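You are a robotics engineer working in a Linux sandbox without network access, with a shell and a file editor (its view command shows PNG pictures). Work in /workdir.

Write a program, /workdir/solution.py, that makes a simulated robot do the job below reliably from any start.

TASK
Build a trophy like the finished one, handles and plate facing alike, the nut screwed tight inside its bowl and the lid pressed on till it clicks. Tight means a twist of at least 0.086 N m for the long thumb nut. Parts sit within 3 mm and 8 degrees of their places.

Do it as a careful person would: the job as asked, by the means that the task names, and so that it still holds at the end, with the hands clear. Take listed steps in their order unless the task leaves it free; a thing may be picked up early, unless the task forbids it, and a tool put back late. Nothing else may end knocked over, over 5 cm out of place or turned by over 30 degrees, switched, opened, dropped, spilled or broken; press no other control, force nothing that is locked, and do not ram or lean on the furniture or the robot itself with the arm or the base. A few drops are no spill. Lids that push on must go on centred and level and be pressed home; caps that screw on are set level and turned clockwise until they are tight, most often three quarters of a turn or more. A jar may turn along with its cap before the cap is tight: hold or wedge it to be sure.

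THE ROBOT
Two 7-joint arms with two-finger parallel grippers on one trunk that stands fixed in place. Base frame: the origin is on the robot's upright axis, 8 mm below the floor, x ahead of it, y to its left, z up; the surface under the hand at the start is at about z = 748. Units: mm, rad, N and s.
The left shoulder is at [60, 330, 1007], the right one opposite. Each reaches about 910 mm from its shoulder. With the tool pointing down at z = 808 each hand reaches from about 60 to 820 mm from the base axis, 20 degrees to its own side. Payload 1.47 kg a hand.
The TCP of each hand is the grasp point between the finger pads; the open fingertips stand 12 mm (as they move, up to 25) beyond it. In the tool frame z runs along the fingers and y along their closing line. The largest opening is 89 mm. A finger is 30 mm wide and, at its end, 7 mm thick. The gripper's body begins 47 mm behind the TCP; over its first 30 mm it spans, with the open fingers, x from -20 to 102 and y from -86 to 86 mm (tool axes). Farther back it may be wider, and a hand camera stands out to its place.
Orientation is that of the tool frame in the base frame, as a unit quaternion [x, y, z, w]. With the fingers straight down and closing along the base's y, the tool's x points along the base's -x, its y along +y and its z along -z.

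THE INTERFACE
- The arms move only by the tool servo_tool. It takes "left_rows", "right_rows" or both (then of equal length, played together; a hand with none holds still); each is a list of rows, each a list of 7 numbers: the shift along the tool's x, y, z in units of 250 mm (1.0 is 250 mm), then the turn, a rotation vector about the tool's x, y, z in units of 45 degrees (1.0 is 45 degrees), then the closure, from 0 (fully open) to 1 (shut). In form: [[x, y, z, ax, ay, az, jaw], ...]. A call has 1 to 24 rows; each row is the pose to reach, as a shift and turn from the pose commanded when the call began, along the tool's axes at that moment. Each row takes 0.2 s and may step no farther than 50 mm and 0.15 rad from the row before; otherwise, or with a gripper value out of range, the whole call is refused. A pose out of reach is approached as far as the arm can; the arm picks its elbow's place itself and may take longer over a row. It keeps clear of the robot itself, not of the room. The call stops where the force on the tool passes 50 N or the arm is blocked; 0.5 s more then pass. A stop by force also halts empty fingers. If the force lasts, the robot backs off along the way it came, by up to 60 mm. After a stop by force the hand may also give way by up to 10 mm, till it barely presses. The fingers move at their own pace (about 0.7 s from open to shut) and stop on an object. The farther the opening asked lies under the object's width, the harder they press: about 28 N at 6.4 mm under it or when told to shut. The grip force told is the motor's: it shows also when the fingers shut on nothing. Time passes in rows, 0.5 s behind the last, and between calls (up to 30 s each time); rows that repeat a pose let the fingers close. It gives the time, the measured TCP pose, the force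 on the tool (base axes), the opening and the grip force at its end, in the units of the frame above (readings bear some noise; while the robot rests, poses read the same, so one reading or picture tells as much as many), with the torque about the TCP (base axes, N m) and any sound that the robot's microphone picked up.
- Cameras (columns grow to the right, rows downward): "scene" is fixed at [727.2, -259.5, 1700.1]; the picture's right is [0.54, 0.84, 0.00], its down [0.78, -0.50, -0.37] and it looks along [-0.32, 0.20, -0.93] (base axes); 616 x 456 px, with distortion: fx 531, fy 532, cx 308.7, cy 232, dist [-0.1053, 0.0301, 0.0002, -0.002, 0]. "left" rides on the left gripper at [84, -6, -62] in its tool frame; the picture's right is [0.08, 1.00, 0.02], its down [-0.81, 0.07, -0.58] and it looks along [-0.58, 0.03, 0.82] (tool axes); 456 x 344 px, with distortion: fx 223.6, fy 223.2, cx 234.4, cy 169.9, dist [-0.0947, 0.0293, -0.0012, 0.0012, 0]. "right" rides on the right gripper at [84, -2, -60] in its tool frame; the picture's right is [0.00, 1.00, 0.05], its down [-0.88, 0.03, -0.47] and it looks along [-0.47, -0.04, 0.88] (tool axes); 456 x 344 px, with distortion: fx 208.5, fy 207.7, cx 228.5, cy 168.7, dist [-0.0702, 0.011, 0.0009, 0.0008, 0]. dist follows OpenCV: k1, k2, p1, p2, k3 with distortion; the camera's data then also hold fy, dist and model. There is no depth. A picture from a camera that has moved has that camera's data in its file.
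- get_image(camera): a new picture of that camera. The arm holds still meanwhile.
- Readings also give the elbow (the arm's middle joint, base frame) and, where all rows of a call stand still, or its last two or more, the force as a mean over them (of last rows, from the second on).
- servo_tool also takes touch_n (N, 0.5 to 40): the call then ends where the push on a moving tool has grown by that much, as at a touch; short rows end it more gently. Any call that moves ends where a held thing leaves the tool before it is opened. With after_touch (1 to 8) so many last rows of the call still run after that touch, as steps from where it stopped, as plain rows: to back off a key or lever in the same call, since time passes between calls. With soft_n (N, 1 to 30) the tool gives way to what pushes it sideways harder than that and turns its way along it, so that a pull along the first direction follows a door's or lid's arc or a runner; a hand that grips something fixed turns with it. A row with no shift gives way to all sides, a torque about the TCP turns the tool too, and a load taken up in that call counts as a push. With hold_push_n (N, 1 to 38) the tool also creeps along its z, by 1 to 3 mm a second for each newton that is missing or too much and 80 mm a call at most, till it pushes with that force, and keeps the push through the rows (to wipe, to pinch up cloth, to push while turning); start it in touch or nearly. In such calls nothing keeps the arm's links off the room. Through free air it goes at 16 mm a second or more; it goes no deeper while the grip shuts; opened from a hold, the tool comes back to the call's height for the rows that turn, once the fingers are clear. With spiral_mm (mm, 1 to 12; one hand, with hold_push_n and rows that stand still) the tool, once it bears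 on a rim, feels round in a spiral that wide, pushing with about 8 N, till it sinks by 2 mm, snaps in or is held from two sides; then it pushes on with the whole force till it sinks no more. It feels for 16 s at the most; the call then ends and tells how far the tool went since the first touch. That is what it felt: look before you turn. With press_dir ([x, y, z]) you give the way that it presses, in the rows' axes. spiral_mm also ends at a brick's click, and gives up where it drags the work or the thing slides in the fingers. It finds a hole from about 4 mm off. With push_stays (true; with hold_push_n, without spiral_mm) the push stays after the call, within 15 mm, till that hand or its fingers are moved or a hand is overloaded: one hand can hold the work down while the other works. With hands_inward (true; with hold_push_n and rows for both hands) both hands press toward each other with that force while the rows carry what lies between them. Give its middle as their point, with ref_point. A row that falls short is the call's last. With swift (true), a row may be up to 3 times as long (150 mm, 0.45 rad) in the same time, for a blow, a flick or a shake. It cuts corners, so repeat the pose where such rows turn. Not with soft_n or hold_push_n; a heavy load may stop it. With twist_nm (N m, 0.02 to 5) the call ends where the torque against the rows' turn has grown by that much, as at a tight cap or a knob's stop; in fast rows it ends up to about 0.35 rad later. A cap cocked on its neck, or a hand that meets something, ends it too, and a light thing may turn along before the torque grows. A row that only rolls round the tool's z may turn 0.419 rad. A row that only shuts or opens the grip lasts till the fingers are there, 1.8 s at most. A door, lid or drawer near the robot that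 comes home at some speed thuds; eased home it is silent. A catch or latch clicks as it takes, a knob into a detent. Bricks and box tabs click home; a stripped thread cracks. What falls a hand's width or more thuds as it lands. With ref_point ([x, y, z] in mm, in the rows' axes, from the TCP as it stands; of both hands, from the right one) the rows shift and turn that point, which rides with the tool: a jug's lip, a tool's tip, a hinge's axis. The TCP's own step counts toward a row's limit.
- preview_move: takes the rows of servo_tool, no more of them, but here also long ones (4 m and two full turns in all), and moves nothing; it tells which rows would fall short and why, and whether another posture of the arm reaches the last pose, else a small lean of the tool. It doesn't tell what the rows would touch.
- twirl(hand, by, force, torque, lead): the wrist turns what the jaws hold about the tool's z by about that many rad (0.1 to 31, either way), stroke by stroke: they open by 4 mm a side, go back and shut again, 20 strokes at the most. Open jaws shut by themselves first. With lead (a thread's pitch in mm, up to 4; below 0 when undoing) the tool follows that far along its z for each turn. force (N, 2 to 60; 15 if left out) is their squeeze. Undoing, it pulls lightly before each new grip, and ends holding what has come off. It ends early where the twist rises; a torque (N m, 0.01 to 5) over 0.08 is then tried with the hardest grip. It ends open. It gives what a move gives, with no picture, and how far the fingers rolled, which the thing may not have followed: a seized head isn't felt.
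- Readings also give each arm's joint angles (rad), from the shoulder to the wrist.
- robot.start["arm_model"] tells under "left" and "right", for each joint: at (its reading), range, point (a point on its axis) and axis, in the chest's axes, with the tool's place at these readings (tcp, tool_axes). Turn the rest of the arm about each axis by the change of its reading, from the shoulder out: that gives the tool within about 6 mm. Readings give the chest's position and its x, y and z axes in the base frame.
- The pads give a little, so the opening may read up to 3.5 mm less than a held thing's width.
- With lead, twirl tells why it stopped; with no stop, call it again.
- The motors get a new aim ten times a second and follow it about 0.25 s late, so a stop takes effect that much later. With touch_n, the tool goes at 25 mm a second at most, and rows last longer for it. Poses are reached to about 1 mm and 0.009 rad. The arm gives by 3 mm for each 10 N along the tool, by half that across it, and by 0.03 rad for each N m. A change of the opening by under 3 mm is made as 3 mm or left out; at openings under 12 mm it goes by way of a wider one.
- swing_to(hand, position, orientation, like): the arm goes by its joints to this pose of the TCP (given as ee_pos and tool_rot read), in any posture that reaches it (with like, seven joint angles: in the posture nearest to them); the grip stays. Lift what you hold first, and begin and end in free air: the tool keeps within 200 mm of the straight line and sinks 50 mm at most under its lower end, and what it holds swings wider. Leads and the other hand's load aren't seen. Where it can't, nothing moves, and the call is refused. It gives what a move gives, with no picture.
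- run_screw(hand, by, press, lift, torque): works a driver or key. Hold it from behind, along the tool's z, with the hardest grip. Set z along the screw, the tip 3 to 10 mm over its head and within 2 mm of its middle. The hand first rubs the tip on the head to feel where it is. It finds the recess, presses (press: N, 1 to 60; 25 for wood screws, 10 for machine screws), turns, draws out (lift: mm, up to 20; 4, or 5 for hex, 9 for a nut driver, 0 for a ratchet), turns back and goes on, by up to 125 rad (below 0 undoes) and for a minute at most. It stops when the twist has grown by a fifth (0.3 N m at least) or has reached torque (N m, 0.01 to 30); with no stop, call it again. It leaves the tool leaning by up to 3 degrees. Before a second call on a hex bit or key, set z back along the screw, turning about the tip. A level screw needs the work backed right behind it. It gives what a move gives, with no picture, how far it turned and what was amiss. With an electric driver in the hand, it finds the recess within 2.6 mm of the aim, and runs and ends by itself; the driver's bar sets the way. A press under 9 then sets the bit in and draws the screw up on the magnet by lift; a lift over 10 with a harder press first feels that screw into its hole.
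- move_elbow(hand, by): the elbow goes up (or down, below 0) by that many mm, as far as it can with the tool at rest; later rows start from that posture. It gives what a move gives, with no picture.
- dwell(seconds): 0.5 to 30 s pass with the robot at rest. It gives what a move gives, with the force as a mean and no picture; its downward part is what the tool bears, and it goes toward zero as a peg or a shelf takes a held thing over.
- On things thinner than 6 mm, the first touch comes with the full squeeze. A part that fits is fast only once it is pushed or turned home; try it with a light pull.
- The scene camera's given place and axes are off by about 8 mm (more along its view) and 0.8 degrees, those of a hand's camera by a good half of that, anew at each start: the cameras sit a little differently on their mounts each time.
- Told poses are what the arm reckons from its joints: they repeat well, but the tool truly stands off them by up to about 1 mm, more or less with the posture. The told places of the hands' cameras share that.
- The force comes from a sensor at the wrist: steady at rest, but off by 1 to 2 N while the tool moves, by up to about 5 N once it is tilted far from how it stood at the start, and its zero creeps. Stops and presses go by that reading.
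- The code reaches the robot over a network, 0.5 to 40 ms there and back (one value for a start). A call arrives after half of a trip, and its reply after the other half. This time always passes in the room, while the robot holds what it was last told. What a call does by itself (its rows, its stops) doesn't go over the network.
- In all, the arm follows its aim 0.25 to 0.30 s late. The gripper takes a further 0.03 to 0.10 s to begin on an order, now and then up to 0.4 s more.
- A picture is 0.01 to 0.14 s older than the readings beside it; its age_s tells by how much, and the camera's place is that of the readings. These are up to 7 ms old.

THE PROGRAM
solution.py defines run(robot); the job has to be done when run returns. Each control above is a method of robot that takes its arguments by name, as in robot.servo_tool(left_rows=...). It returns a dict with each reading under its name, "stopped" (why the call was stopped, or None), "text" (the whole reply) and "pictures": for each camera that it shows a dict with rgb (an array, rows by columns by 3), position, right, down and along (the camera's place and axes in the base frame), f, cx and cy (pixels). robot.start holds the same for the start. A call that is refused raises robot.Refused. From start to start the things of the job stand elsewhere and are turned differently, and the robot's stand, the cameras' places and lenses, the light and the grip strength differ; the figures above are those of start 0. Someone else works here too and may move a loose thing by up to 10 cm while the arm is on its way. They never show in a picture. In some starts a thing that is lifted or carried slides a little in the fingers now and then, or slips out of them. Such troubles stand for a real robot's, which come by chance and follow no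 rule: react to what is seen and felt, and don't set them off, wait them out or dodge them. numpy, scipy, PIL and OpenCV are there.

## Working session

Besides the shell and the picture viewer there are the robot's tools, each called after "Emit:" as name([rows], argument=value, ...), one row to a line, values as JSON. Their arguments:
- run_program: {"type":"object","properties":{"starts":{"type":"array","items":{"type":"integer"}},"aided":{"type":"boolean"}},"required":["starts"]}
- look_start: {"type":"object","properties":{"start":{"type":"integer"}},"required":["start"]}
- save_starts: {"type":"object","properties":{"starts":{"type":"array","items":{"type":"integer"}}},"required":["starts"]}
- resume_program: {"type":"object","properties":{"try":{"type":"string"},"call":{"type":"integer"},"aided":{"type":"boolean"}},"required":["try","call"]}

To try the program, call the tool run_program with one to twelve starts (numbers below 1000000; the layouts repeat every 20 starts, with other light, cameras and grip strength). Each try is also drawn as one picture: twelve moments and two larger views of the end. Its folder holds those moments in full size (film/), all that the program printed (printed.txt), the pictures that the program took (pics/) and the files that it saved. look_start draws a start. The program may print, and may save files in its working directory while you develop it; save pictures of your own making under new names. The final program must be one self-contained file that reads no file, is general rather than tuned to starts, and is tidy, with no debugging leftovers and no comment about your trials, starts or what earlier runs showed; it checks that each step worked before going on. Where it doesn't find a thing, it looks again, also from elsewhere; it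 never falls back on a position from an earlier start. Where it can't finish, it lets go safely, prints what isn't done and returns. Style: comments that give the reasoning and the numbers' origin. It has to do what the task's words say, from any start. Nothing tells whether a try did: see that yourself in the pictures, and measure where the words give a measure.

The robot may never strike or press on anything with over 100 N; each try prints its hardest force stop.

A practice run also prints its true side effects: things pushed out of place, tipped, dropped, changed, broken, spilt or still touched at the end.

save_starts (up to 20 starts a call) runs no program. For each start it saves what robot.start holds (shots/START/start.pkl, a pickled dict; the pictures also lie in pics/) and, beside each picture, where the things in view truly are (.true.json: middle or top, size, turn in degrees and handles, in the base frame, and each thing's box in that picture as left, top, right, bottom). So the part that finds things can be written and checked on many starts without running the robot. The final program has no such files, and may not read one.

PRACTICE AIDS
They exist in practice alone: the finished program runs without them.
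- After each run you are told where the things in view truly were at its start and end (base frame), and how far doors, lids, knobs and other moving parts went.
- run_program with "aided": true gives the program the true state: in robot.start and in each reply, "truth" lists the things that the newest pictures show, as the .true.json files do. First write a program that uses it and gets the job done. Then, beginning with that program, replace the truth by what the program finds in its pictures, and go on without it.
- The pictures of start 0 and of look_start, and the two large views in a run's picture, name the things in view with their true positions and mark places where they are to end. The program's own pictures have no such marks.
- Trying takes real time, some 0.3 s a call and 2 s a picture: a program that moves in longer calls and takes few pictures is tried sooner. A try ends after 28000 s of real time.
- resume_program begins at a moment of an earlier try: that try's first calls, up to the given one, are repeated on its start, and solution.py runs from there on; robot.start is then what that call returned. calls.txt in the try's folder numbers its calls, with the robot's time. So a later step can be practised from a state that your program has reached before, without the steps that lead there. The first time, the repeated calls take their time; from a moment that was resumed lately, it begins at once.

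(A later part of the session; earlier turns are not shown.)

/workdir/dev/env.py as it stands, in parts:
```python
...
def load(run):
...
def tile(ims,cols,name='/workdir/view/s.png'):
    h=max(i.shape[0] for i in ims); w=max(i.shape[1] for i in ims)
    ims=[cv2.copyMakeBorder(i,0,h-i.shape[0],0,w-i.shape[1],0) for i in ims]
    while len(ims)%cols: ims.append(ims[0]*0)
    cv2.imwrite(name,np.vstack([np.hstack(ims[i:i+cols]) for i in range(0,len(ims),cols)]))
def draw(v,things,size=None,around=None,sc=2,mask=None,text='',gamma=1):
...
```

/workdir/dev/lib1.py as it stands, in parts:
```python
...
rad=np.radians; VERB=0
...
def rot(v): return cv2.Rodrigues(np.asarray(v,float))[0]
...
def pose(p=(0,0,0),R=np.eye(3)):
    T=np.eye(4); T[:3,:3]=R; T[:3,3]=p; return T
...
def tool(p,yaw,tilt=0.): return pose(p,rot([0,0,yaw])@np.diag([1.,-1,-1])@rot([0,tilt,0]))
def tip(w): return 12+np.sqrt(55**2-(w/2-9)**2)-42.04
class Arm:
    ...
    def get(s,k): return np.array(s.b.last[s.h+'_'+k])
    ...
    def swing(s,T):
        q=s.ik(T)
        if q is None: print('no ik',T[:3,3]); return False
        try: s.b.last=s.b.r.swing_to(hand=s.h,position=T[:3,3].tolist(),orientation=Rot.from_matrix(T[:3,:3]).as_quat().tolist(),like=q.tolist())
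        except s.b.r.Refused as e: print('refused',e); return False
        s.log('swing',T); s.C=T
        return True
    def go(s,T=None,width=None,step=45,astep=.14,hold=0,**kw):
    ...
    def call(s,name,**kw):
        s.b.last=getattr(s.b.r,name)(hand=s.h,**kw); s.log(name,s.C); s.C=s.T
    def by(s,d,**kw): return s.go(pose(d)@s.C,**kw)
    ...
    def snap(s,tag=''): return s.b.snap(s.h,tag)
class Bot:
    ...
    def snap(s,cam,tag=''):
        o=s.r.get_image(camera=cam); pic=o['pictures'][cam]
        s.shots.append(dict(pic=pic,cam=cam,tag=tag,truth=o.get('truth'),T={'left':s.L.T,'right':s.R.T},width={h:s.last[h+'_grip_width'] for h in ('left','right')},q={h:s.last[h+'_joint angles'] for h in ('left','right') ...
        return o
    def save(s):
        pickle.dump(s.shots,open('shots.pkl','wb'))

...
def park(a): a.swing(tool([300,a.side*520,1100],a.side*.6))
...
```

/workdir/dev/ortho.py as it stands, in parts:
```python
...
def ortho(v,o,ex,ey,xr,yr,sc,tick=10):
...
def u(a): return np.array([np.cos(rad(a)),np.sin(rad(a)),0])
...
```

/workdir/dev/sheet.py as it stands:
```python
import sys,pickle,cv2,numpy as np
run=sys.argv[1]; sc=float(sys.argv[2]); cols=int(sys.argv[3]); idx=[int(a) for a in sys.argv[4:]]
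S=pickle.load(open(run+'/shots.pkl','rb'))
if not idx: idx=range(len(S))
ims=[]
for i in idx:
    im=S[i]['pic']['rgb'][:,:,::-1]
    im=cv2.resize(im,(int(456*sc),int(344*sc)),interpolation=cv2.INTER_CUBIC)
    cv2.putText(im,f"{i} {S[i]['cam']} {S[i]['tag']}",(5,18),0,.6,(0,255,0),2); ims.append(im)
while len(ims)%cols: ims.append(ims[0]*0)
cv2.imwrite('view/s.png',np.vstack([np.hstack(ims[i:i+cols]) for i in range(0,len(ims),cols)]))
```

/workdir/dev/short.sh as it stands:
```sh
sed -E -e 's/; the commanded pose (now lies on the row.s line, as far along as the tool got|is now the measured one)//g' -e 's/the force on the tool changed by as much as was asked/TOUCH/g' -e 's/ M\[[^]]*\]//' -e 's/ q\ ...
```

View /workdir/runs/009_start14/film.png

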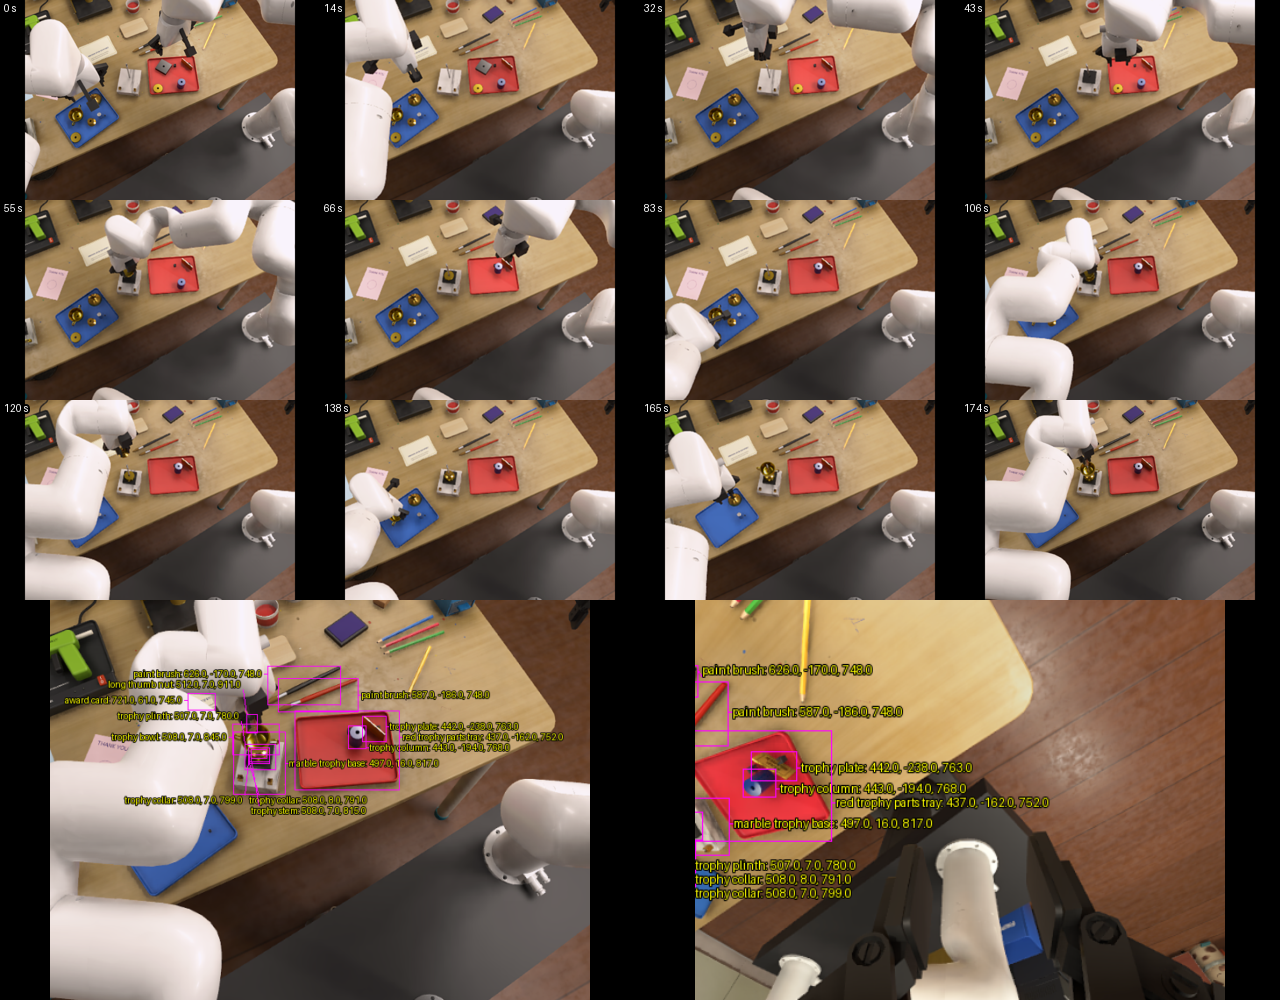

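```bash
cd /workdir && cat dev/lib1.py > solution.py; cat > dev/x_head.py <<'E'
VERB=1
def run(robot):
    b=Bot(robot); L,R=b.L,b.R
    z=743; B=np.array([501,15,z]); by=rad(-128); u=lambda a:np.array([np.cos(a),np.sin(a),0])
    rod=B+14*u(by+np.pi/2)
    up=lambda T,h=1000: pose([0,0,h-T[2,3]])@T
    def at(p,w,yaw,tilt=0,off=0): return tool(p,yaw,tilt)@pose([off,0,-tip(w)])
    def show(o,*names):
        print('   TRUTH',[(t['name'].split()[-1],t['centre'],t['yaw'],t['tilt']) for t in o['truth'] if any(n in t['name'] for n in names)])
    def pick(a,name,p,w,yaw,tilt=0,off=0,gap=16):
        print('PICK',p)
        T=at(p,w,yaw,tilt,off); a.go(width=min(89,w+gap)); a.swing(up(T)); a.go(pose([0,0,70])@T)
        t=min([t for t in a.snap('look')['truth'] if name in t['name']],key=lambda t:np.hypot(*(np.array(t['centre'][:2])-p[:2])))
        T=at([*t['centre'][:2],p[2]],w,yaw,tilt,off); a.go(pose([0,0,70])@T)
        a.go(pose([0,0,22])@T); a.go(T,touch_n=8); a.go(width=0); a.go(up(T))
E
cat dev/x_head.py >> solution.py; cat >> solution.py <<'E'
    park(L); park(R)
    for a,n,p,w,yaw,yaw2,g,seat,gap in ((R,'plinth',[488,-148],54,26,by+np.pi,3,30,12),(R,'collar',[415,-74],41,-27,0,2,44,5),(R,'column',[376,-163],31,0,0,34,52,16),(L,'collar',[406,315],41,-83,0,2,94,6),(L,'stem',[429,233],26,0,0,11,102,16),(L,'bowl',[479,270],58,-46,by+np.pi,20,126,14)):
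        if a is L and seat==94: park(R)
        pick(a,n,[*p,z+4+g],w,rad(yaw),gap=gap)
        T=at(rod+[0,0,149+g],w,yaw2); a.swing(up(T)); a.go(pose([0,0,5])@T); a.snap('over')
        o=a.go(pose([0,0,-10])@T,touch_n=4)
        if o['stopped']: a.go(hold_push_n=6,spiral_mm=4)
        a.by([0,0,max(T[2,3]+seat-149-2,z+149-44)-a.C[2,3]],touch_n=5); a.snap('down')
        a.go(width=w+12); a.go(up(T))
    show(L.snap('built'),'troph')
    pick(L,'nut',[430,190,z+4+30],16,0)
    T=at(rod+[0,0,149+30],16,0); L.swing(up(T)); L.go(pose([0,0,5])@T); show(L.snap('over'),'nut')
    L.go(pose([0,0,-10])@T,touch_n=4); show(L.snap('down'),'nut')
    b.save()
E
cat > dev/t2.py <<'E'
exec(open('/workdir/dev/env.py').read())
from ortho import ortho
S,arms,truth=load('runs/009_start14')
ims=[]
for i in (0,1):
    T=S[i]['T']['left']; ims.append(ortho(S[i]['v'],T[:3,3],T[:3,0],-T[:3,2],(-90,130),(-30,200),2.6,20))
for i in (2,3,4):
    T=S[i]['T']['left']; ims.append(ortho(S[i]['v'],T[:3,3]-15*T[:3,0],T[:3,1],-T[:3,2],(-110,110),(-30,200),2.6,20))
tile(ims,3)
E
python dev/t2.py
```

```text
(no output)
```

View /workdir/view/s.png

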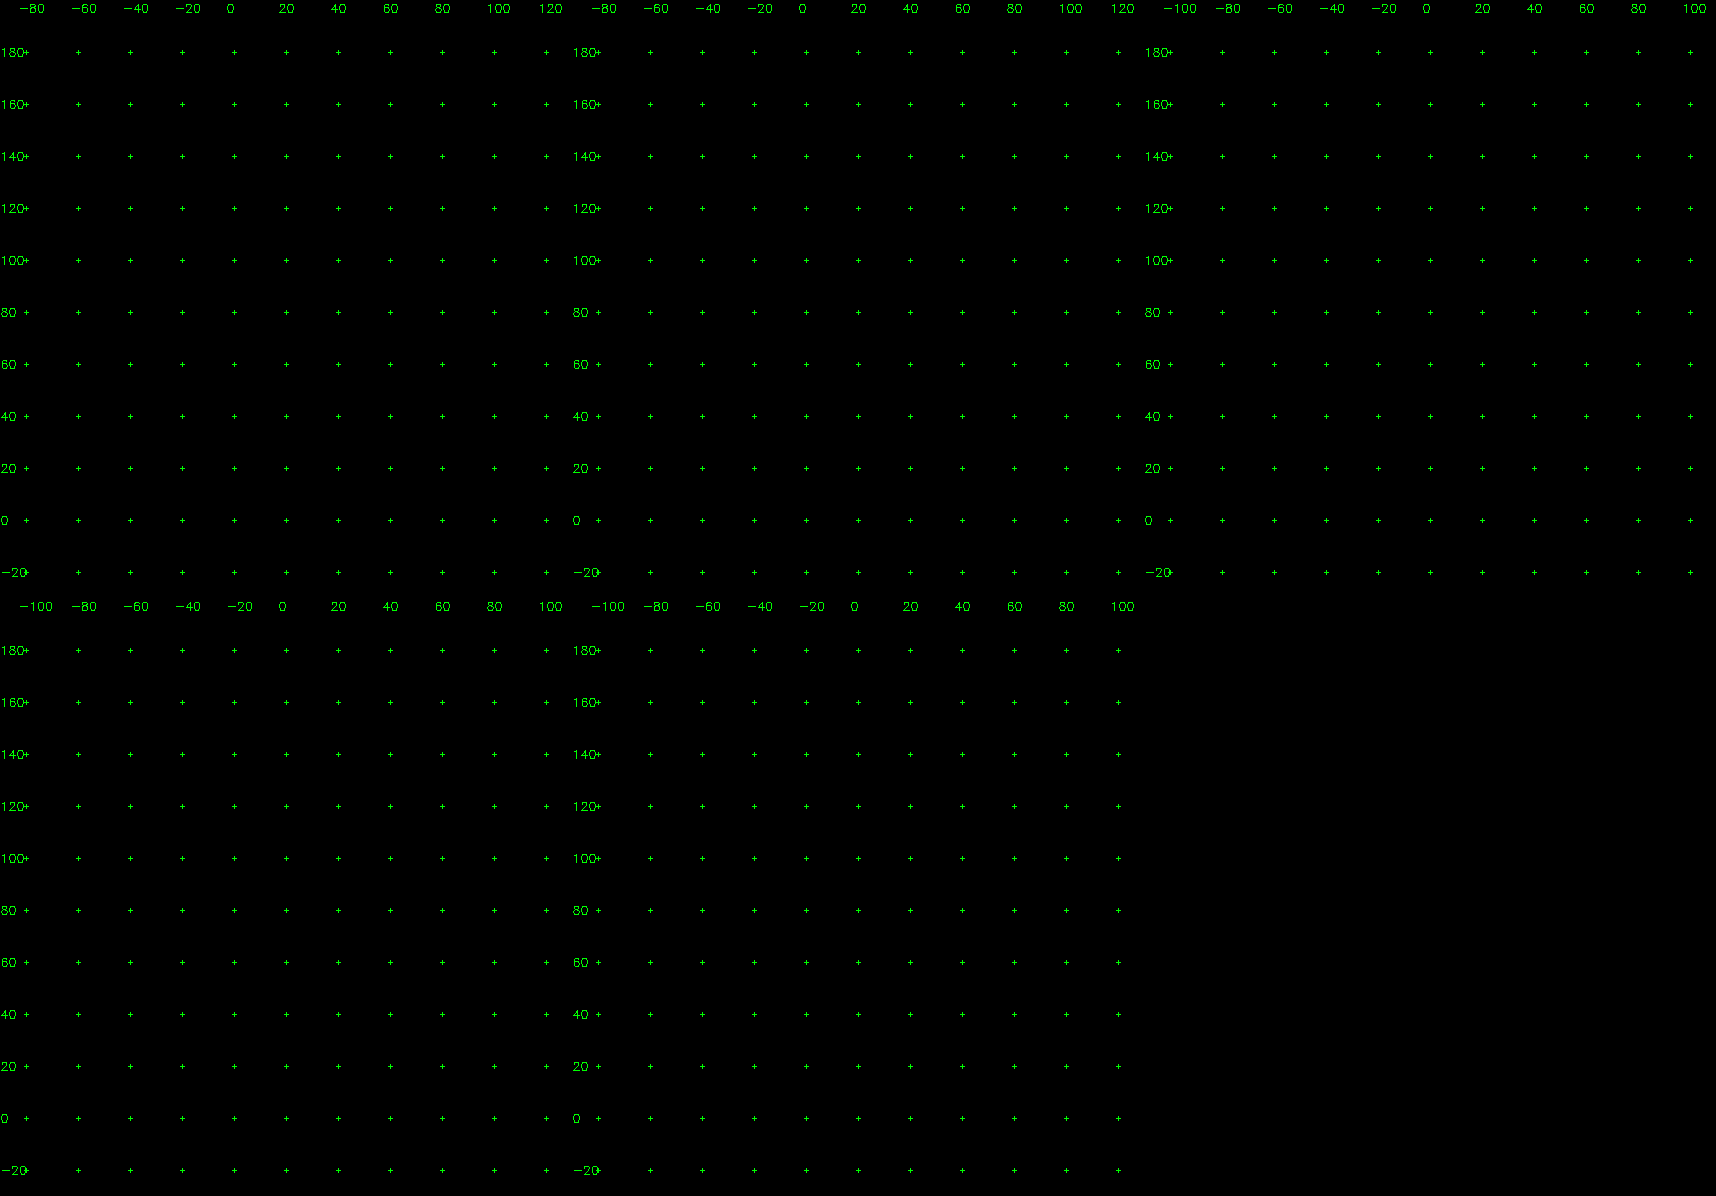

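Emit:
run_program(starts=[14], aided=true)

```text
start 14: the program ran to its end; ended at 151 s after 121 calls; force stops 0; side effects: trophy nut is still touched; picture: runs/010_start14/film.png
truly, at the start (base frame, mm): marble trophy base middle [501.0, 15.0, 817.0], turned -128.0 degrees; trophy plate middle [442.0, -238.0, 763.0], turned 13.0 degrees; trophy plinth middle [488.0, -148.0, 754.0], turned -154.0 degrees; trophy collar middle [415.0, -74.0, 751.0], turned 51.0 degrees; trophy column middle [376.0, -163.0, 768.0], turned 25.0 degrees; trophy collar middle [406.0, 315.0, 751.0], turned -26.0 degrees; trophy stem middle [429.0, 233.0, 759.0], turned -30.0 degrees; trophy bowl middle [479.0, 270.0, 765.0], turned 134.0 degrees; long thumb nut middle [430.0, 190.0, 767.0], turned -11.0 degrees; star lid middle [509.0, 178.0, 777.0], turned -100.0 degrees; red trophy parts tray middle [437.0, -162.0, 752.0], turned -117.0 degrees; blue trophy parts tray middle [459.0, 239.0, 750.0], turned -83.0 degrees; paint brush middle [587.0, -186.0, 748.0], turned 83.0 degrees; paint brush middle [626.0, -170.0, 748.0], turned 88.0 degrees; blunt pencil middle [516.0, -416.0, 747.0], turned 124.0 degrees; wooden door plaque middle [738.0, -139.0, 749.0], turned 83.0 degrees
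truly, at the end (base frame, mm): marble trophy base middle [501.0, 15.0, 817.0], turned -128.0 degrees; trophy plate middle [442.0, -238.0, 763.0], turned 13.0 degrees; trophy plinth middle [512.0, 7.0, 780.0], turned -128.0 degrees; trophy collar middle [512.0, 7.0, 791.0], turned 74.0 degrees; trophy column middle [513.0, 7.0, 816.0], turned 25.0 degrees; trophy collar middle [512.0, 7.0, 841.0], turned 56.0 degrees; trophy stem middle [512.0, 7.0, 857.0], turned -25.0 degrees; trophy bowl middle [512.0, 7.0, 887.0], turned -128.0 degrees; long thumb nut middle [512.0, 7.0, 906.0], turned -10.0 degrees; star lid middle [509.0, 178.0, 777.0], turned -100.0 degrees; red trophy parts tray middle [437.0, -162.0, 752.0], turned -117.0 degrees; paint brush middle [587.0, -186.0, 748.0], turned 83.0 degrees; paint brush middle [626.0, -170.0, 748.0], turned 88.0 degrees; award card middle [721.0, 61.0, 745.0], turned -93.0 degrees; award card middle [721.0, 61.0, 744.0], turned -95.0 degrees; award card middle [721.0, 61.0, 743.0], turned -97.0 degrees
12.0, 7.0, 857.0], -25.0, 0), ('bowl', [513.0, 7.0, 887.0], -128.0, 0), ('tray', [437.0, -162.0, 752.0], -117.0, 0)]
PICK [430, 190, 777]
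138.3 go left [ 511.3    6.3 1000.2] err [-0.73 -0.08  0.2 ] [-0.04 -4.47 -0.85] stop=None F[-0.2  0.3 -0.2] M[-0.05 -0.02  0.  ] w32.5 g0.1 q[ 0.58  0.27  0.04  1.61 -0.01  1.26  1.54] 
140.3 swing left [ 429.7  190.4 1000. ] err [-0.3  0.4  0. ] [-2.  2.  0.] stop=None F[-0.1  0.   0. ] M[-0.01 -0.02 -0.01] w32.5 g0.0 q[ 0.36 -0.27  0.    2.22  0.    1.19  0.36] 
141.5 go left [430.1 190.6 872.7] err [0.1  0.6  0.75] [-2.  2.  2.] stop=None F[-0.1  0.5  0.2] M[-0.08 -0.02  0.  ] w32.5 g0.1 q[ 0.35 -0.11  0.01  2.45  0.    0.8   0.36] 
142.2 go left [429.8 190.8 872.2] err [-0.2   0.8   0.25] [-2.  0.  2.] stop=None F[-0.1  0.4 -0.1] M[-0.07 -0.01 -0.01] w32.5 g0.1 q[ 0.35 -0.11  0.01  2.46  0.    0.79  0.36] 
143.2 go left [429.7 189.6 824.1] err [-0.3  -0.4   0.15] [-2.  2.  2.] stop=None F[0.  0.3 0.4] M[-0.06  0.   -0.01] w32.5 g0.1 q[0.35 0.   0.01 2.5  0.   0.64 0.36] 
144.6 go left [429.9 190.1 802.2] err [-0.1   0.1   0.25] [-2.  2.  2.] stop=None F[-0.4  0.4  0.1] M[-0.06 -0.06 -0.01] w32.5 g0.2 q[0.35 0.06 0.01 2.51 0.   0.57 0.36] 
145.8 go left [429.8 190.1 802.2] err [-0.2   0.1   0.25] [-2.  2.  2.] stop=None F[-0.5  0.4  0.1] M[-0.05 -0.05  0.  ] w15.6 g26.0 q[0.35 0.06 0.01 2.52 0.   0.57 0.36] 
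147.3 go left [429.4 190.8 999.5] err [-0.6  0.8 -0.5] [-2.  2.  2.] stop=None F[-0.2  0.6 -0.6] M[-0.09 -0.03 -0.01] w15.6 g26.0 q[ 0.34 -0.27  0.02  2.23  0.01  1.19  0.36] 
148.9 swing left [512.6   5.8 999.9] err [ 0.57 -0.58 -0.1 ] [-2.  2.  0.] stop=None F[0.  0.4 0.1] M[-0.07 -0.01  0.  ] w15.6 g25.7 q[ 0.6   0.28  0.02  1.6  -0.    1.27  0.62] 
149.8 go left [511.7   6.2 952.4] err [-0.33 -0.18  0.45] [-4.  0.  2.] stop=None F[-0.1  0.5  0.1] M[-0.09 -0.02 -0.01] w15.6 g25.8 q[ 0.6   0.3   0.02  1.71 -0.01  1.14  0.63] 
   TRUTH [('nut', [512.0, 6.0, 917.0], -11.0, 1)]
151.2 go left [511.9   6.5 940.6] err [-0.13  0.12  3.65] [-2.  0.  2.] stop=stopped in row 1 (left hand): the force on the tool changed by as much as was asked; the commanded pose now lies on the row's line, as far along as the tool got F[0.1 0.3 0.8] M[-0.07 -0.07  0.  ] w15.6 g25.8 q[ 0.6   0.31  0.02  1.73 -0.01  1.11  0.63] ["stopped in row 1 (left hand): the force on the tool changed by as much as was asked; the commanded pose now lies on the row's line, as far along as the tool got"]
   TRUTH [('nut', [512.0, 7.0, 906.0], -10.0, 0)]
```

```bash
cd /workdir && sh dev/short.sh runs/009_start14/printed.txt | cut -c1-170 | sed -n 1,12p; python dev/sheet.py runs/009_start14 1 3 0 1 2; cat dev/lib1.py dev/x_head.py > solution.py; cat >> solution.py <<'E'
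    L.go(hold_push_n=4,hold=3); show(L.snap('down'),'nut')
    for k in range(4):
        L.call('twirl',by=12,force=20,torque=0.12,lead=1.0); show(L.snap('tw'),'nut','bowl','base','plinth')
    b.save()
E
```

```text
3.5 swing left [ 300. 520.3 1100.1] err [0. 0.3 0.1] [0. 0. 1.12] F[0.1 0. 0. ] w88.8 g0.0 
7.0 swing right [ 300.3 -520. 1099.9] err [ 0.3 0. -0.1] [ 1.32 -2.5 -3.03] F[0. 0.3 0. ] w88.8 g0.0 
9.8 swing left [ 480. 130.1 1049.6] err [ 0. 0.1 -0.4] [0. 0. 2.] F[ 0.2 -0.1 -0.1] w88.8 g0.0 
refused it found no way there; nothing moved
refused it found no way there; nothing moved
10.6 swing right [ 300.1 -520. 1100. ] err [0.1 0. 0. ] [ 3.23 -3.09 -1.12] F[ 0. 0.1 -0.2] w88.8 g0.1 
13.9 swing left [ 479.6 129.8 1049.5] err [-0.4 -0.2 -0.5] [-0. -2.83 -2.83] F[-0.2 0.1 0. ] w88.8 g0.0 
refused it found no way there; nothing moved
15.1 go left [ 479.5 129.7 1049.5] err [-0.5 -0.3 -0.5] [-0. -2.83 -2.83] F[-0.2 0.2 0. ] w40.4 g0.1 
16.0 go left [ 479.5 129.7 1049.5] err [-0.5 -0.3 -0.5] [-0. -2.83 -2.83] F[-0.1 0.2 0. ] w16.4 g0.1 
16.8 swing right [ 300.1 -520. 1100. ] err [0.1 0. 0. ] [ 3.23 -3.09 -1.12] F[-0.1 0.1 -0.3] w88.8 g0.1 
19.9 swing left [ 299.9 519.6 1100.4] err [-0.1 -0.4 0.4] [-1.32 -2.5 3.03] F[0.2 0. 0.2] w16.4 g0.1 
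```

View /workdir/view/s.png

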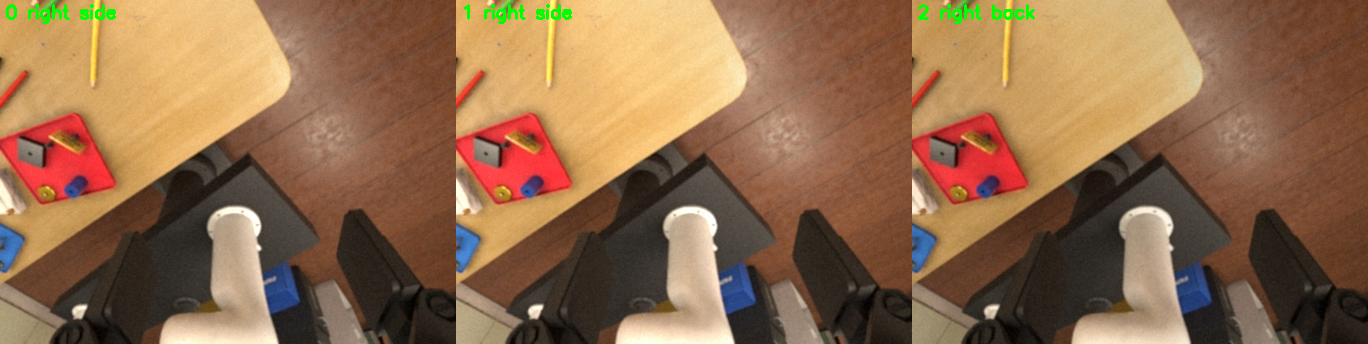

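Emit:
resume_program(try="010_start14", call=120, aided=true)

```text
start 14: the program ran to its end; ended at 300 s after 10 calls; force stops 0; side effects: none; picture: runs/011_start14/film.png
truly, at the start (base frame, mm): marble trophy base middle [501.0, 15.0, 817.0], turned -128.0 degrees; trophy plate middle [442.0, -238.0, 763.0], turned 13.0 degrees; trophy plinth middle [488.0, -148.0, 754.0], turned -154.0 degrees; trophy collar middle [415.0, -74.0, 751.0], turned 51.0 degrees; trophy column middle [376.0, -163.0, 768.0], turned 25.0 degrees; trophy collar middle [406.0, 315.0, 751.0], turned -26.0 degrees; trophy stem middle [429.0, 233.0, 759.0], turned -30.0 degrees; trophy bowl middle [479.0, 270.0, 765.0], turned 134.0 degrees; long thumb nut middle [430.0, 190.0, 767.0], turned -11.0 degrees; star lid middle [509.0, 178.0, 777.0], turned -100.0 degrees; red trophy parts tray middle [437.0, -162.0, 752.0], turned -117.0 degrees; blue trophy parts tray middle [459.0, 239.0, 750.0], turned -83.0 degrees; paint brush middle [587.0, -186.0, 748.0], turned 83.0 degrees; paint brush middle [626.0, -170.0, 748.0], turned 88.0 degrees; blunt pencil middle [516.0, -416.0, 747.0], turned 124.0 degrees; wooden door plaque middle [738.0, -139.0, 749.0], turned 83.0 degrees
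truly, at the end (base frame, mm): marble trophy base middle [501.0, 15.0, 817.0], turned -128.0 degrees; trophy plate middle [442.0, -238.0, 763.0], turned 13.0 degrees; trophy plinth middle [512.0, 7.0, 780.0], turned -128.0 degrees; trophy collar middle [512.0, 7.0, 791.0], turned 74.0 degrees; trophy column middle [513.0, 7.0, 816.0], turned 25.0 degrees; trophy collar middle [512.0, 7.0, 841.0], turned 56.0 degrees; trophy stem middle [512.0, 6.0, 857.0], turned -25.0 degrees; trophy bowl middle [512.0, 6.0, 887.0], turned -128.0 degrees; long thumb nut middle [512.0, 7.0, 900.0], turned -15.0 degrees; star lid middle [509.0, 178.0, 777.0], turned -100.0 degrees; red trophy parts tray middle [437.0, -162.0, 752.0], turned -117.0 degrees; paint brush middle [587.0, -186.0, 748.0], turned 83.0 degrees; paint brush middle [626.0, -170.0, 748.0], turned 88.0 degrees; award card middle [721.0, 61.0, 745.0], turned -93.0 degrees; award card middle [721.0, 61.0, 744.0], turned -95.0 degrees; award card middle [721.0, 61.0, 743.0], turned -97.0 degrees
152.6 go left [512.    6.5 940.8] err [0. 0. 0.] [0. 0. 0.] stop=None F[-1.2  1.2  3.9] M[-0.03  0.   -0.01] w15.6 g25.5 q[ 0.6   0.31  0.02  1.72 -0.01  1.11  0.63] 
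   TRUTH [('nut', [512.0, 7.0, 906.0], -10.0, 0)]
191.2 twirl left [512.3   6.4 938.7] err [ 0.3 -0.1 -2.1] [   -4.63    13.51 -2575.97] stop=None F[-0.1  0.4 -0.1] M[-0.06 -0.01 -0.01] w24.8 g0.0 q[ 0.23  0.35  0.45  1.71 -0.17  1.13 -1.84] ['fingers rolled: 12.008', 'strokes: 5']
   TRUTH [('base', [501.0, 15.0, 817.0], -128.0, 0), ('plinth', [512.0, 7.0, 780.0], -128.0, 0), ('bowl', [512.0, 7.0, 887.0], -128.0, 0), ('nut', [512.0, 7.0, 904.0], 22.0, 0)]
238.4 twirl left [512.    6.1 937. ] err [-0.3 -0.3 -1.7] [  5.47  -5.93 554.01] stop=None F[ 0.2  0.6 -0.4] M[-0.08  0.03 -0.01] w24.8 g0.0 q[ 0.13  0.37  0.57  1.71 -0.23  1.14 -1.25] ['fingers rolled: 12.008', 'strokes: 5']
   TRUTH [('base', [501.0, 15.0, 817.0], -128.0, 0), ('plinth', [512.0, 7.0, 780.0], -128.0, 0), ('bowl', [512.0, 6.0, 887.0], -128.0, 0), ('nut', [512.0, 7.0, 902.0], 55.0, 0)]
285.8 twirl left [512.1   6.5 935.1] err [ 0.1  0.4 -1.9] [ 15.22  -0.17 597.61] stop=None F[ 0.2  0.6 -0.2] M[-0.08  0.03  0.01] w24.8 g0.0 q[ 0.27  0.36  0.41  1.7  -0.16  1.15 -0.69] ['fingers rolled: 12.008', 'strokes: 6']
   TRUTH [('base', [501.0, 15.0, 817.0], -128.0, 0), ('plinth', [512.0, 7.0, 780.0], -128.0, 0), ('bowl', [512.0, 6.0, 887.0], -128.0, 0), ('nut', [512.0, 7.0, 900.0], 90.0, 0)]
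300.2 twirl left [512.5   6.  935. ] err [ 0.4 -0.5 -0.1] [  -8.84   15.99 -871.48] stop=the twist at the wrist rose to the torque asked for F[ 0.2  0.4 -0.3] M[-0.07  0.03 -0.01] w24.8 g0.1 q[ 0.18  0.38  0.53  1.69 -0.22  1.15 -1.52] ['fingers rolled: 1.763', 'strokes: 3', 'stopped: the twist at the wrist rose to the torque asked for']
   TRUTH [('base', [501.0, 15.0, 817.0], -128.0, 0), ('plinth', [512.0, 7.0, 780.0], -128.0, 0), ('bowl', [512.0, 6.0, 887.0], -128.0, 0), ('nut', [512.0, 7.0, 900.0], -15.0, 0)]
```

```bash
cd /workdir && tail -3 runs/011_start14/calls.txt; cat dev/lib1.py dev/x_head.py > solution.py; cat >> solution.py <<'E'
    L.go(width=0); L.go(hold=2)
    for k in range(8):
        L.go(L.C@pose(R=rot([0,0,.02])),hold=2)
        if abs(L.get('wrist_torque')[2])>.15: break
    show(L.snap('tw'),'nut','bowl','base','plinth')
    L.go(width=26); L.go(up(L.C))
    pick(L,'lid',[509,178,z+4+36],7,rad(80),gap=20)
    show(L.snap('held'),'lid')
    T=at(rod+[0,0,157+36],7,by+np.pi); L.swing(up(T,1030)); L.go(pose([0,0,10])@T); show(L.snap('over'),'lid')
    L.go(pose([0,0,-3])@T,touch_n=3); show(L.snap('down'),'lid')
    for f in (6,10,15,20,25,30,36):
        o=L.go(hold_push_n=f,hold=5); show(L.snap('down'),'lid')
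        if 'click' in o['text']: print(o.keys()); break
    L.go(width=30); L.go(up(L.C,1040)); show(L.snap('end'),'lid')
    park(L); L.swing(tool([520,100,1080],0))
    for tl in (60,75,90):
        if R.swing(tool([520,-110,1120],rad(90),rad(tl))): R.snap('side')
    b.save()
E
```

```text
128 285.8 s get_image
129 300.2 s twirl
130 300.2 s get_image
```

Emit:
resume_program(try="011_start14", call=129, aided=true)

```text
start 14: the program ran to its end; ended at 356 s after 53 calls; force stops 0; side effects: none; picture: runs/012_start14/film.png
truly, at the start (base frame, mm): marble trophy base middle [501.0, 15.0, 817.0], turned -128.0 degrees; trophy plate middle [442.0, -238.0, 763.0], turned 13.0 degrees; trophy plinth middle [488.0, -148.0, 754.0], turned -154.0 degrees; trophy collar middle [415.0, -74.0, 751.0], turned 51.0 degrees; trophy column middle [376.0, -163.0, 768.0], turned 25.0 degrees; trophy collar middle [406.0, 315.0, 751.0], turned -26.0 degrees; trophy stem middle [429.0, 233.0, 759.0], turned -30.0 degrees; trophy bowl middle [479.0, 270.0, 765.0], turned 134.0 degrees; long thumb nut middle [430.0, 190.0, 767.0], turned -11.0 degrees; star lid middle [509.0, 178.0, 777.0], turned -100.0 degrees; red trophy parts tray middle [437.0, -162.0, 752.0], turned -117.0 degrees; blue trophy parts tray middle [459.0, 239.0, 750.0], turned -83.0 degrees; paint brush middle [587.0, -186.0, 748.0], turned 83.0 degrees; paint brush middle [626.0, -170.0, 748.0], turned 88.0 degrees; blunt pencil middle [516.0, -416.0, 747.0], turned 124.0 degrees; wooden door plaque middle [738.0, -139.0, 749.0], turned 83.0 degrees
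truly, at the end (base frame, mm): marble trophy base middle [501.0, 15.0, 817.0], turned -128.0 degrees; trophy plate middle [442.0, -238.0, 763.0], turned 13.0 degrees; trophy plinth middle [512.0, 6.0, 780.0], turned -128.0 degrees; trophy collar middle [513.0, 6.0, 791.0], turned 74.0 degrees; trophy column middle [513.0, 6.0, 816.0], turned 24.0 degrees; trophy collar middle [513.0, 6.0, 841.0], turned 56.0 degrees; trophy stem middle [513.0, 6.0, 857.0], turned -26.0 degrees; trophy bowl middle [513.0, 6.0, 887.0], turned -130.0 degrees; star lid middle [513.0, 6.0, 929.0], turned -128.0 degrees; blue trophy parts tray middle [459.0, 239.0, 750.0], turned -83.0 degrees; paint brush middle [587.0, -186.0, 748.0], turned 83.0 degrees; red trophy parts tray middle [437.0, -162.0, 752.0], turned -117.0 degrees; paint brush middle [626.0, -170.0, 748.0], turned 88.0 degrees; award card middle [721.0, 61.0, 745.0], turned -93.0 degrees; award card middle [721.0, 61.0, 744.0], turned -95.0 degrees; award card middle [721.0, 61.0, 743.0], turned -97.0 degrees
truly, parts that move: glue gun stand switch turns from -12 (shut) to 12 (open) degrees: -12 at the start, -12 to -12 on the way, -12 at the end; sharpener crank turns from 0 (shut) to 360 (open) degrees: -0 at the start, -0 to -0 on the way, -0 at the end
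, -128.0, 0)]
335.5 go left [513.2   6.6 960.2] err [ 0.3 -0.3 -0.1] [-2.67  0.92 -0.01] stop=None F[-3.6  1.6 15.3] M[ 0.03  0.22 -0.01] w8.0 g26.0 q[0.61 0.29 0.01 1.7  0.   1.15 1.52] 
   TRUTH [('lid', [513.0, 6.0, 930.0], -128.0, 0)]
337.3 go left [512.7   6.6 959.2] err [-0.5  0.  -1. ] [ 1.75 -3.6   0.02] stop=None F[-5.6  3.3 19.9] M[0.1  0.29 0.  ] w8.0 g25.8 q[ 0.61  0.29  0.01  1.7  -0.    1.15  1.53] ['heard: snap']
   TRUTH [('lid', [512.0, 6.0, 929.0], -128.0, 0)]
339.1 go left [512.8   6.6 959.2] err [0.1 0.  0. ] [-3.6  -1.75 -0.01] stop=None F[-6.6  4.2 25. ] M[ 0.12  0.33 -0.01] w8.0 g26.1 q[ 0.61  0.29  0.01  1.7  -0.    1.14  1.53] 
   TRUTH [('lid', [513.0, 6.0, 929.0], -128.0, 0)]
340.8 go left [513.6   6.  959.1] err [ 0.8 -0.6 -0.1] [ 0.88 -1.8   0.01] stop=None F[-7.6  5.  29.2] M[ 0.15  0.38 -0.01] w8.4 g26.1 q[ 0.61  0.29  0.01  1.7  -0.    1.14  1.53] 
   TRUTH [('lid', [513.0, 6.0, 929.0], -128.0, 0)]
342.6 go left [514.1   5.7 958.6] err [ 0.5 -0.3 -0.5] [-2.72 -3.55  0.  ] stop=None F[-8.9  6.1 35.7] M[ 0.2   0.46 -0.03] w8.4 g25.4 q[ 0.61  0.29  0.01  1.7  -0.    1.13  1.53] 
   TRUTH [('lid', [514.0, 5.0, 929.0], -128.0, 0)]
345.2 go left [513.4   4.7 958.7] err [-0.7 -1.   0.1] [11.8  16.87 -0.02] stop=None F[0.4 0.6 0.1] M[-0.09  0.06  0.01] w30.0 g0.1 q[ 0.61  0.3   0.01  1.68 -0.    1.16  1.53] 
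346.1 go left [ 512.5    5.5 1014.1] err [ -1.6  -0.2 -25.9] [11.8  16.87 -0.02] stop=None F[ 0.3  0.7 -0.5] M[-0.1   0.04  0.  ] w30.0 g0.1 q[ 0.61  0.28  0.02  1.56 -0.    1.31  1.53] 
   TRUTH [('lid', [513.0, 6.0, 929.0], -128.0, 0)]
348.8 swing left [ 300.1  520.4 1100.2] err [0.1 0.4 0.2] [-1.91 -0.59  3.03] stop=None F[ 0.4  0.6 -0.4] M[-0.09  0.05  0.  ] w30.0 g0.1 q[-0.68 -0.57  0.01  2.18  0.01  1.54 -0.07] 
351.6 swing left [ 520.   101.6 1080.1] err [0.  1.6 0.1] [0. 0. 0.] stop=None F[ 0.1  0.7 -0.4] M[-0.11  0.02 -0.01] w30.0 g0.0 q[ 0.45  0.12  0.01  1.57 -0.    1.45  0.46] 
354.4 swing right [ 520.5 -109.6 1120.2] err [0.5 0.4 0.2] [-0.31 -3.35  2.97] stop=None F[ 0.3 -0.8 -0.7] M[0.15 0.01 0.03] w42.8 g0.1 q[-0.01 -0.04  0.05  1.96  1.09  1.37 -1.85] 
355.4 swing right [ 520.3 -109.8 1119.8] err [ 0.3  0.2 -0.2] [1.19 2.24 1.72] stop=None F[-0.6 -0.9 -0.2] M[ 0.05 -0.02 -0.1 ] w42.8 g0.1 q[-0.04 -0.    0.01  2.04  1.33  1.48 -2.03] 
356.4 swing right [ 520.2 -110.5 1120. ] err [ 0.2 -0.5  0. ] [-2.  2. -0.] stop=None F[ 0.  -1.  -0.3] M[ 0.04  0.   -0.01] w42.8 g0.1 q[-0.06  0.07 -0.01  2.11  1.53  1.62 -2.18]
```

```bash
cd /workdir && sed -E 's/ q\[[^]]*\]//; s/stop=None //; s/ +/ /g' runs/012_start14/printed.txt | cut -c1-170 | sed -n 1,36p; cat > dev/t2.py <<'E'
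exec(open('/workdir/dev/env.py').read())
from ortho import ortho
S,arms,truth=load('runs/012_start14')
ims=[]
for i in (-2,-1):
    T=S[i]['T']['left']; ims.append(ortho(S[i]['v'],T[:3,3],T[:3,0],-T[:3,2],(-90,130),(-30,200),2.6,20))
ims.append(draw(S[1]['v'],[],sc=1.3))
for i in (0,2,4): ims.append(draw(S[i]['v'],[],sc=1.3))
tile(ims,3)
E
python dev/t2.py
```

```text
301.2 go left [512.6 6.2 935.3] err [0. 0. 0.] [-0.82 1.79 1.85] F[ 0.3 0.4 -0.2] M[-0.05 0.04 0.03] w15.9 g26.0 
302.3 go left [512.6 6.1 935.3] err [ 0. -0.1 0. ] [-0.82 1.79 1.85] F[ 0.3 0.3 -0.3] M[-0.03 0.05 0.03] w15.9 g25.2 
303.5 go left [512.5 6. 935.3] err [-0.1 -0.2 0. ] [ 0.1 -0.23 -2.35] F[ 0. 0.6 -0.2] M[-0.11 0.02 0.06] w15.6 g25.7 
304.6 go left [512.4 6. 935.3] err [-0.2 -0.2 0. ] [ 1.05 -2.37 2.39] F[-0.1 0.4 -0.2] M[-0.09 0.02 0.07] w15.6 g25.6 
305.8 go left [512.3 5.9 935.3] err [-0.3 -0.3 0. ] [-0.69 -3.38 0.84] F[-0.3 0.4 -0.3] M[-0.09 0. 0.07] w15.9 g26.0 
306.9 go left [512.4 5.8 935.3] err [-0.2 -0.4 0. ] [ 2.33 -0.22 -3.29] F[-0.2 0.5 -0.1] M[-0.06 -0.01 0.08] w15.9 g25.6 
308.1 go left [512.3 5.8 935.3] err [-0.3 -0.4 0. ] [ 0.62 -1.28 1.49] F[-0.3 0.5 -0.3] M[-0.09 -0.02 0.07] w15.9 g25.8 
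309.2 go left [512.2 5.7 935.4] err [-0.4 -0.5 0.1] [ 0.79 -1.57 5.12] F[-0.1 0.3 -0.4] M[-0.07 0.02 0.07] w15.9 g26.3 
310.4 go left [512.4 6.1 935.4] err [-0.2 -0.1 0.1] [-0.33 -4.32 -0.9 ] F[-1.1 -1.5 -0.4] M[-0.14 0.02 0.07] w15.9 g25.9 
311.5 go left [512.5 5.9 935.4] err [-0.1 -0.3 0.1] [ 0.31 -0.14 0.17] F[-0.2 0.1 -0.3] M[-0.1 0.04 0.09] w15.9 g25.7 
 TRUTH [('base', [501.0, 15.0, 817.0], -128.0, 0), ('plinth', [512.0, 7.0, 780.0], -128.0, 0), ('bowl', [512.0, 6.0, 887.0], -130.0, 0), ('nut', [512.0, 7.0, 900.0], -17.
312.5 go left [512.8 6.2 935.4] err [0.2 0. 0.1] [ 0.31 -0.14 0.17] F[ 0.4 0.5 -0.4] M[-0.07 0.07 -0.01] w25.6 g0.0 
313.4 go left [511.9 5.7 999.7] err [-0.7 -0.5 -0.3] [1.52 2.42 0.19] F[ 0.5 0.5 -0.9] M[-0.05 0.06 0.01] w25.6 g0.2 
PICK [509, 178, 783]
314.2 go left [ 512.3 5.9 1000.1] err [-0.3 -0.3 0.1] [ 0.31 -0.14 0.17] F[ 0.2 0.5 -0.4] M[-0.08 0.03 0. ] w25.6 g0.2 
318.8 swing left [ 509.1 178.4 1000.1] err [0.1 0.4 0.1] [-0.25 -2.82 0.38] F[ 0.1 0.3 -0.5] M[-0.04 0.02 0. ] w25.6 g0.2 
319.9 go left [509.4 178.2 878.1] err [0.4 0.2 0.42] [0. 0. 0.38] F[0.3 0.4 0. ] M[-0.07 0.04 0. ] w25.6 g0.0 
320.6 go left [509.3 178.3 877.3] err [ 0.3 0.3 -0.38] [-0.25 -2.82 0.38] F[ 0.3 0.6 -0.3] M[-0.09 0.04 -0.01] w25.6 g0.1 
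321.6 go left [509.3 177.4 830.1] err [ 0.3 -0.6 0.42] [-0.25 -2.82 0.38] F[0.2 0.2 0. ] M[-0.04 0.04 -0.01] w25.6 g0.1 
323.0 go left [508.7 178.2 807.3] err [-0.3 0.2 -0.38] [-0.25 -2.82 0.38] F[ 0.2 0.4 -0.2] M[-0.07 0.03 -0.01] w25.6 g0.0 
324.2 go left [508.6 178.3 807.3] err [-0.4 0.3 -0.38] [-0.25 -2.82 0.38] F[ 0.1 0.3 -0.1] M[-0.06 0.03 0. ] w8.0 g26.2 
325.9 go left [ 509.3 178.3 1000.9] err [0.3 0.3 0.9] [-0.25 -2.82 0.38] F[ 0. 0.4 -0.3] M[-0.07 0. -0.01] w8.0 g25.9 
 TRUTH [('lid', [509.0, 178.0, 971.0], -100.0, 0)]
327.9 swing left [ 511.8 7.5 1029.6] err [-0.23 1.12 -0.4 ] [-3.6 -1.75 -0.85] F[ 0.3 0.1 -0.5] M[-0.02 0.04 -0.01] w8.0 g25.8 
328.9 go left [512.4 7.4 971. ] err [0.37 1.02 0.32] [-3.6 -1.75 -0.85] F[0. 0.6 0. ] M[-0.1 -0.01 -0.01] w8.0 g26.5 
 TRUTH [('lid', [512.0, 7.0, 941.0], -128.0, 0)]
330.3 go left [512.1 7. 960.4] err [0.07 0.62 2.72] [-3.6 -1.75 -0.85] stop=stopped in row 1 (left hand): the force on the tool changed by as much as was asked; the comma
 TRUTH [('lid', [512.0, 7.0, 931.0], -128.0, 0)]
332.0 go left [512.5 7. 960.3] err [ 0.47 0.62 -0.1 ] [-5.39 -2.63 -0.85] F[0. 0.1 5.6] M[-0.03 0.07 0. ] w8.0 g26.1 
 TRUTH [('lid', [512.0, 7.0, 930.0], -128.0, 0)]
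333.8 go left [512.9 6.9 960.3] err [ 0.4 -0.1 0. ] [-0.92 -2.67 0.01] F[-1.8 0.4 10.9] M[0.01 0.17 0. ] w8.0 g25.9 
 TRUTH [('lid', [513.0, 6.0, 930.0], -128.0, 0)]
335.5 go left [513.2 6.6 960.2] err [ 0.3 -0.3 -0.1] [-2.67 0.92 -0.01] F[-3.6 1.6 15.3] M[ 0.03 0.22 -0.01] w8.0 g26.0 
 TRUTH [('lid', [513.0, 6.0, 930.0], -128.0, 0)]
337.3 go left [512.7 6.6 959.2] err [-0.5 0. -1. ] [ 1.75 -3.6 0.02] F[-5.6 3.3 19.9] M[0.1 0.29 0. ] w8.0 g25.8 ['heard: snap']
 TRUTH [('lid', [512.0, 6.0, 929.0], -128.0, 0)]
```

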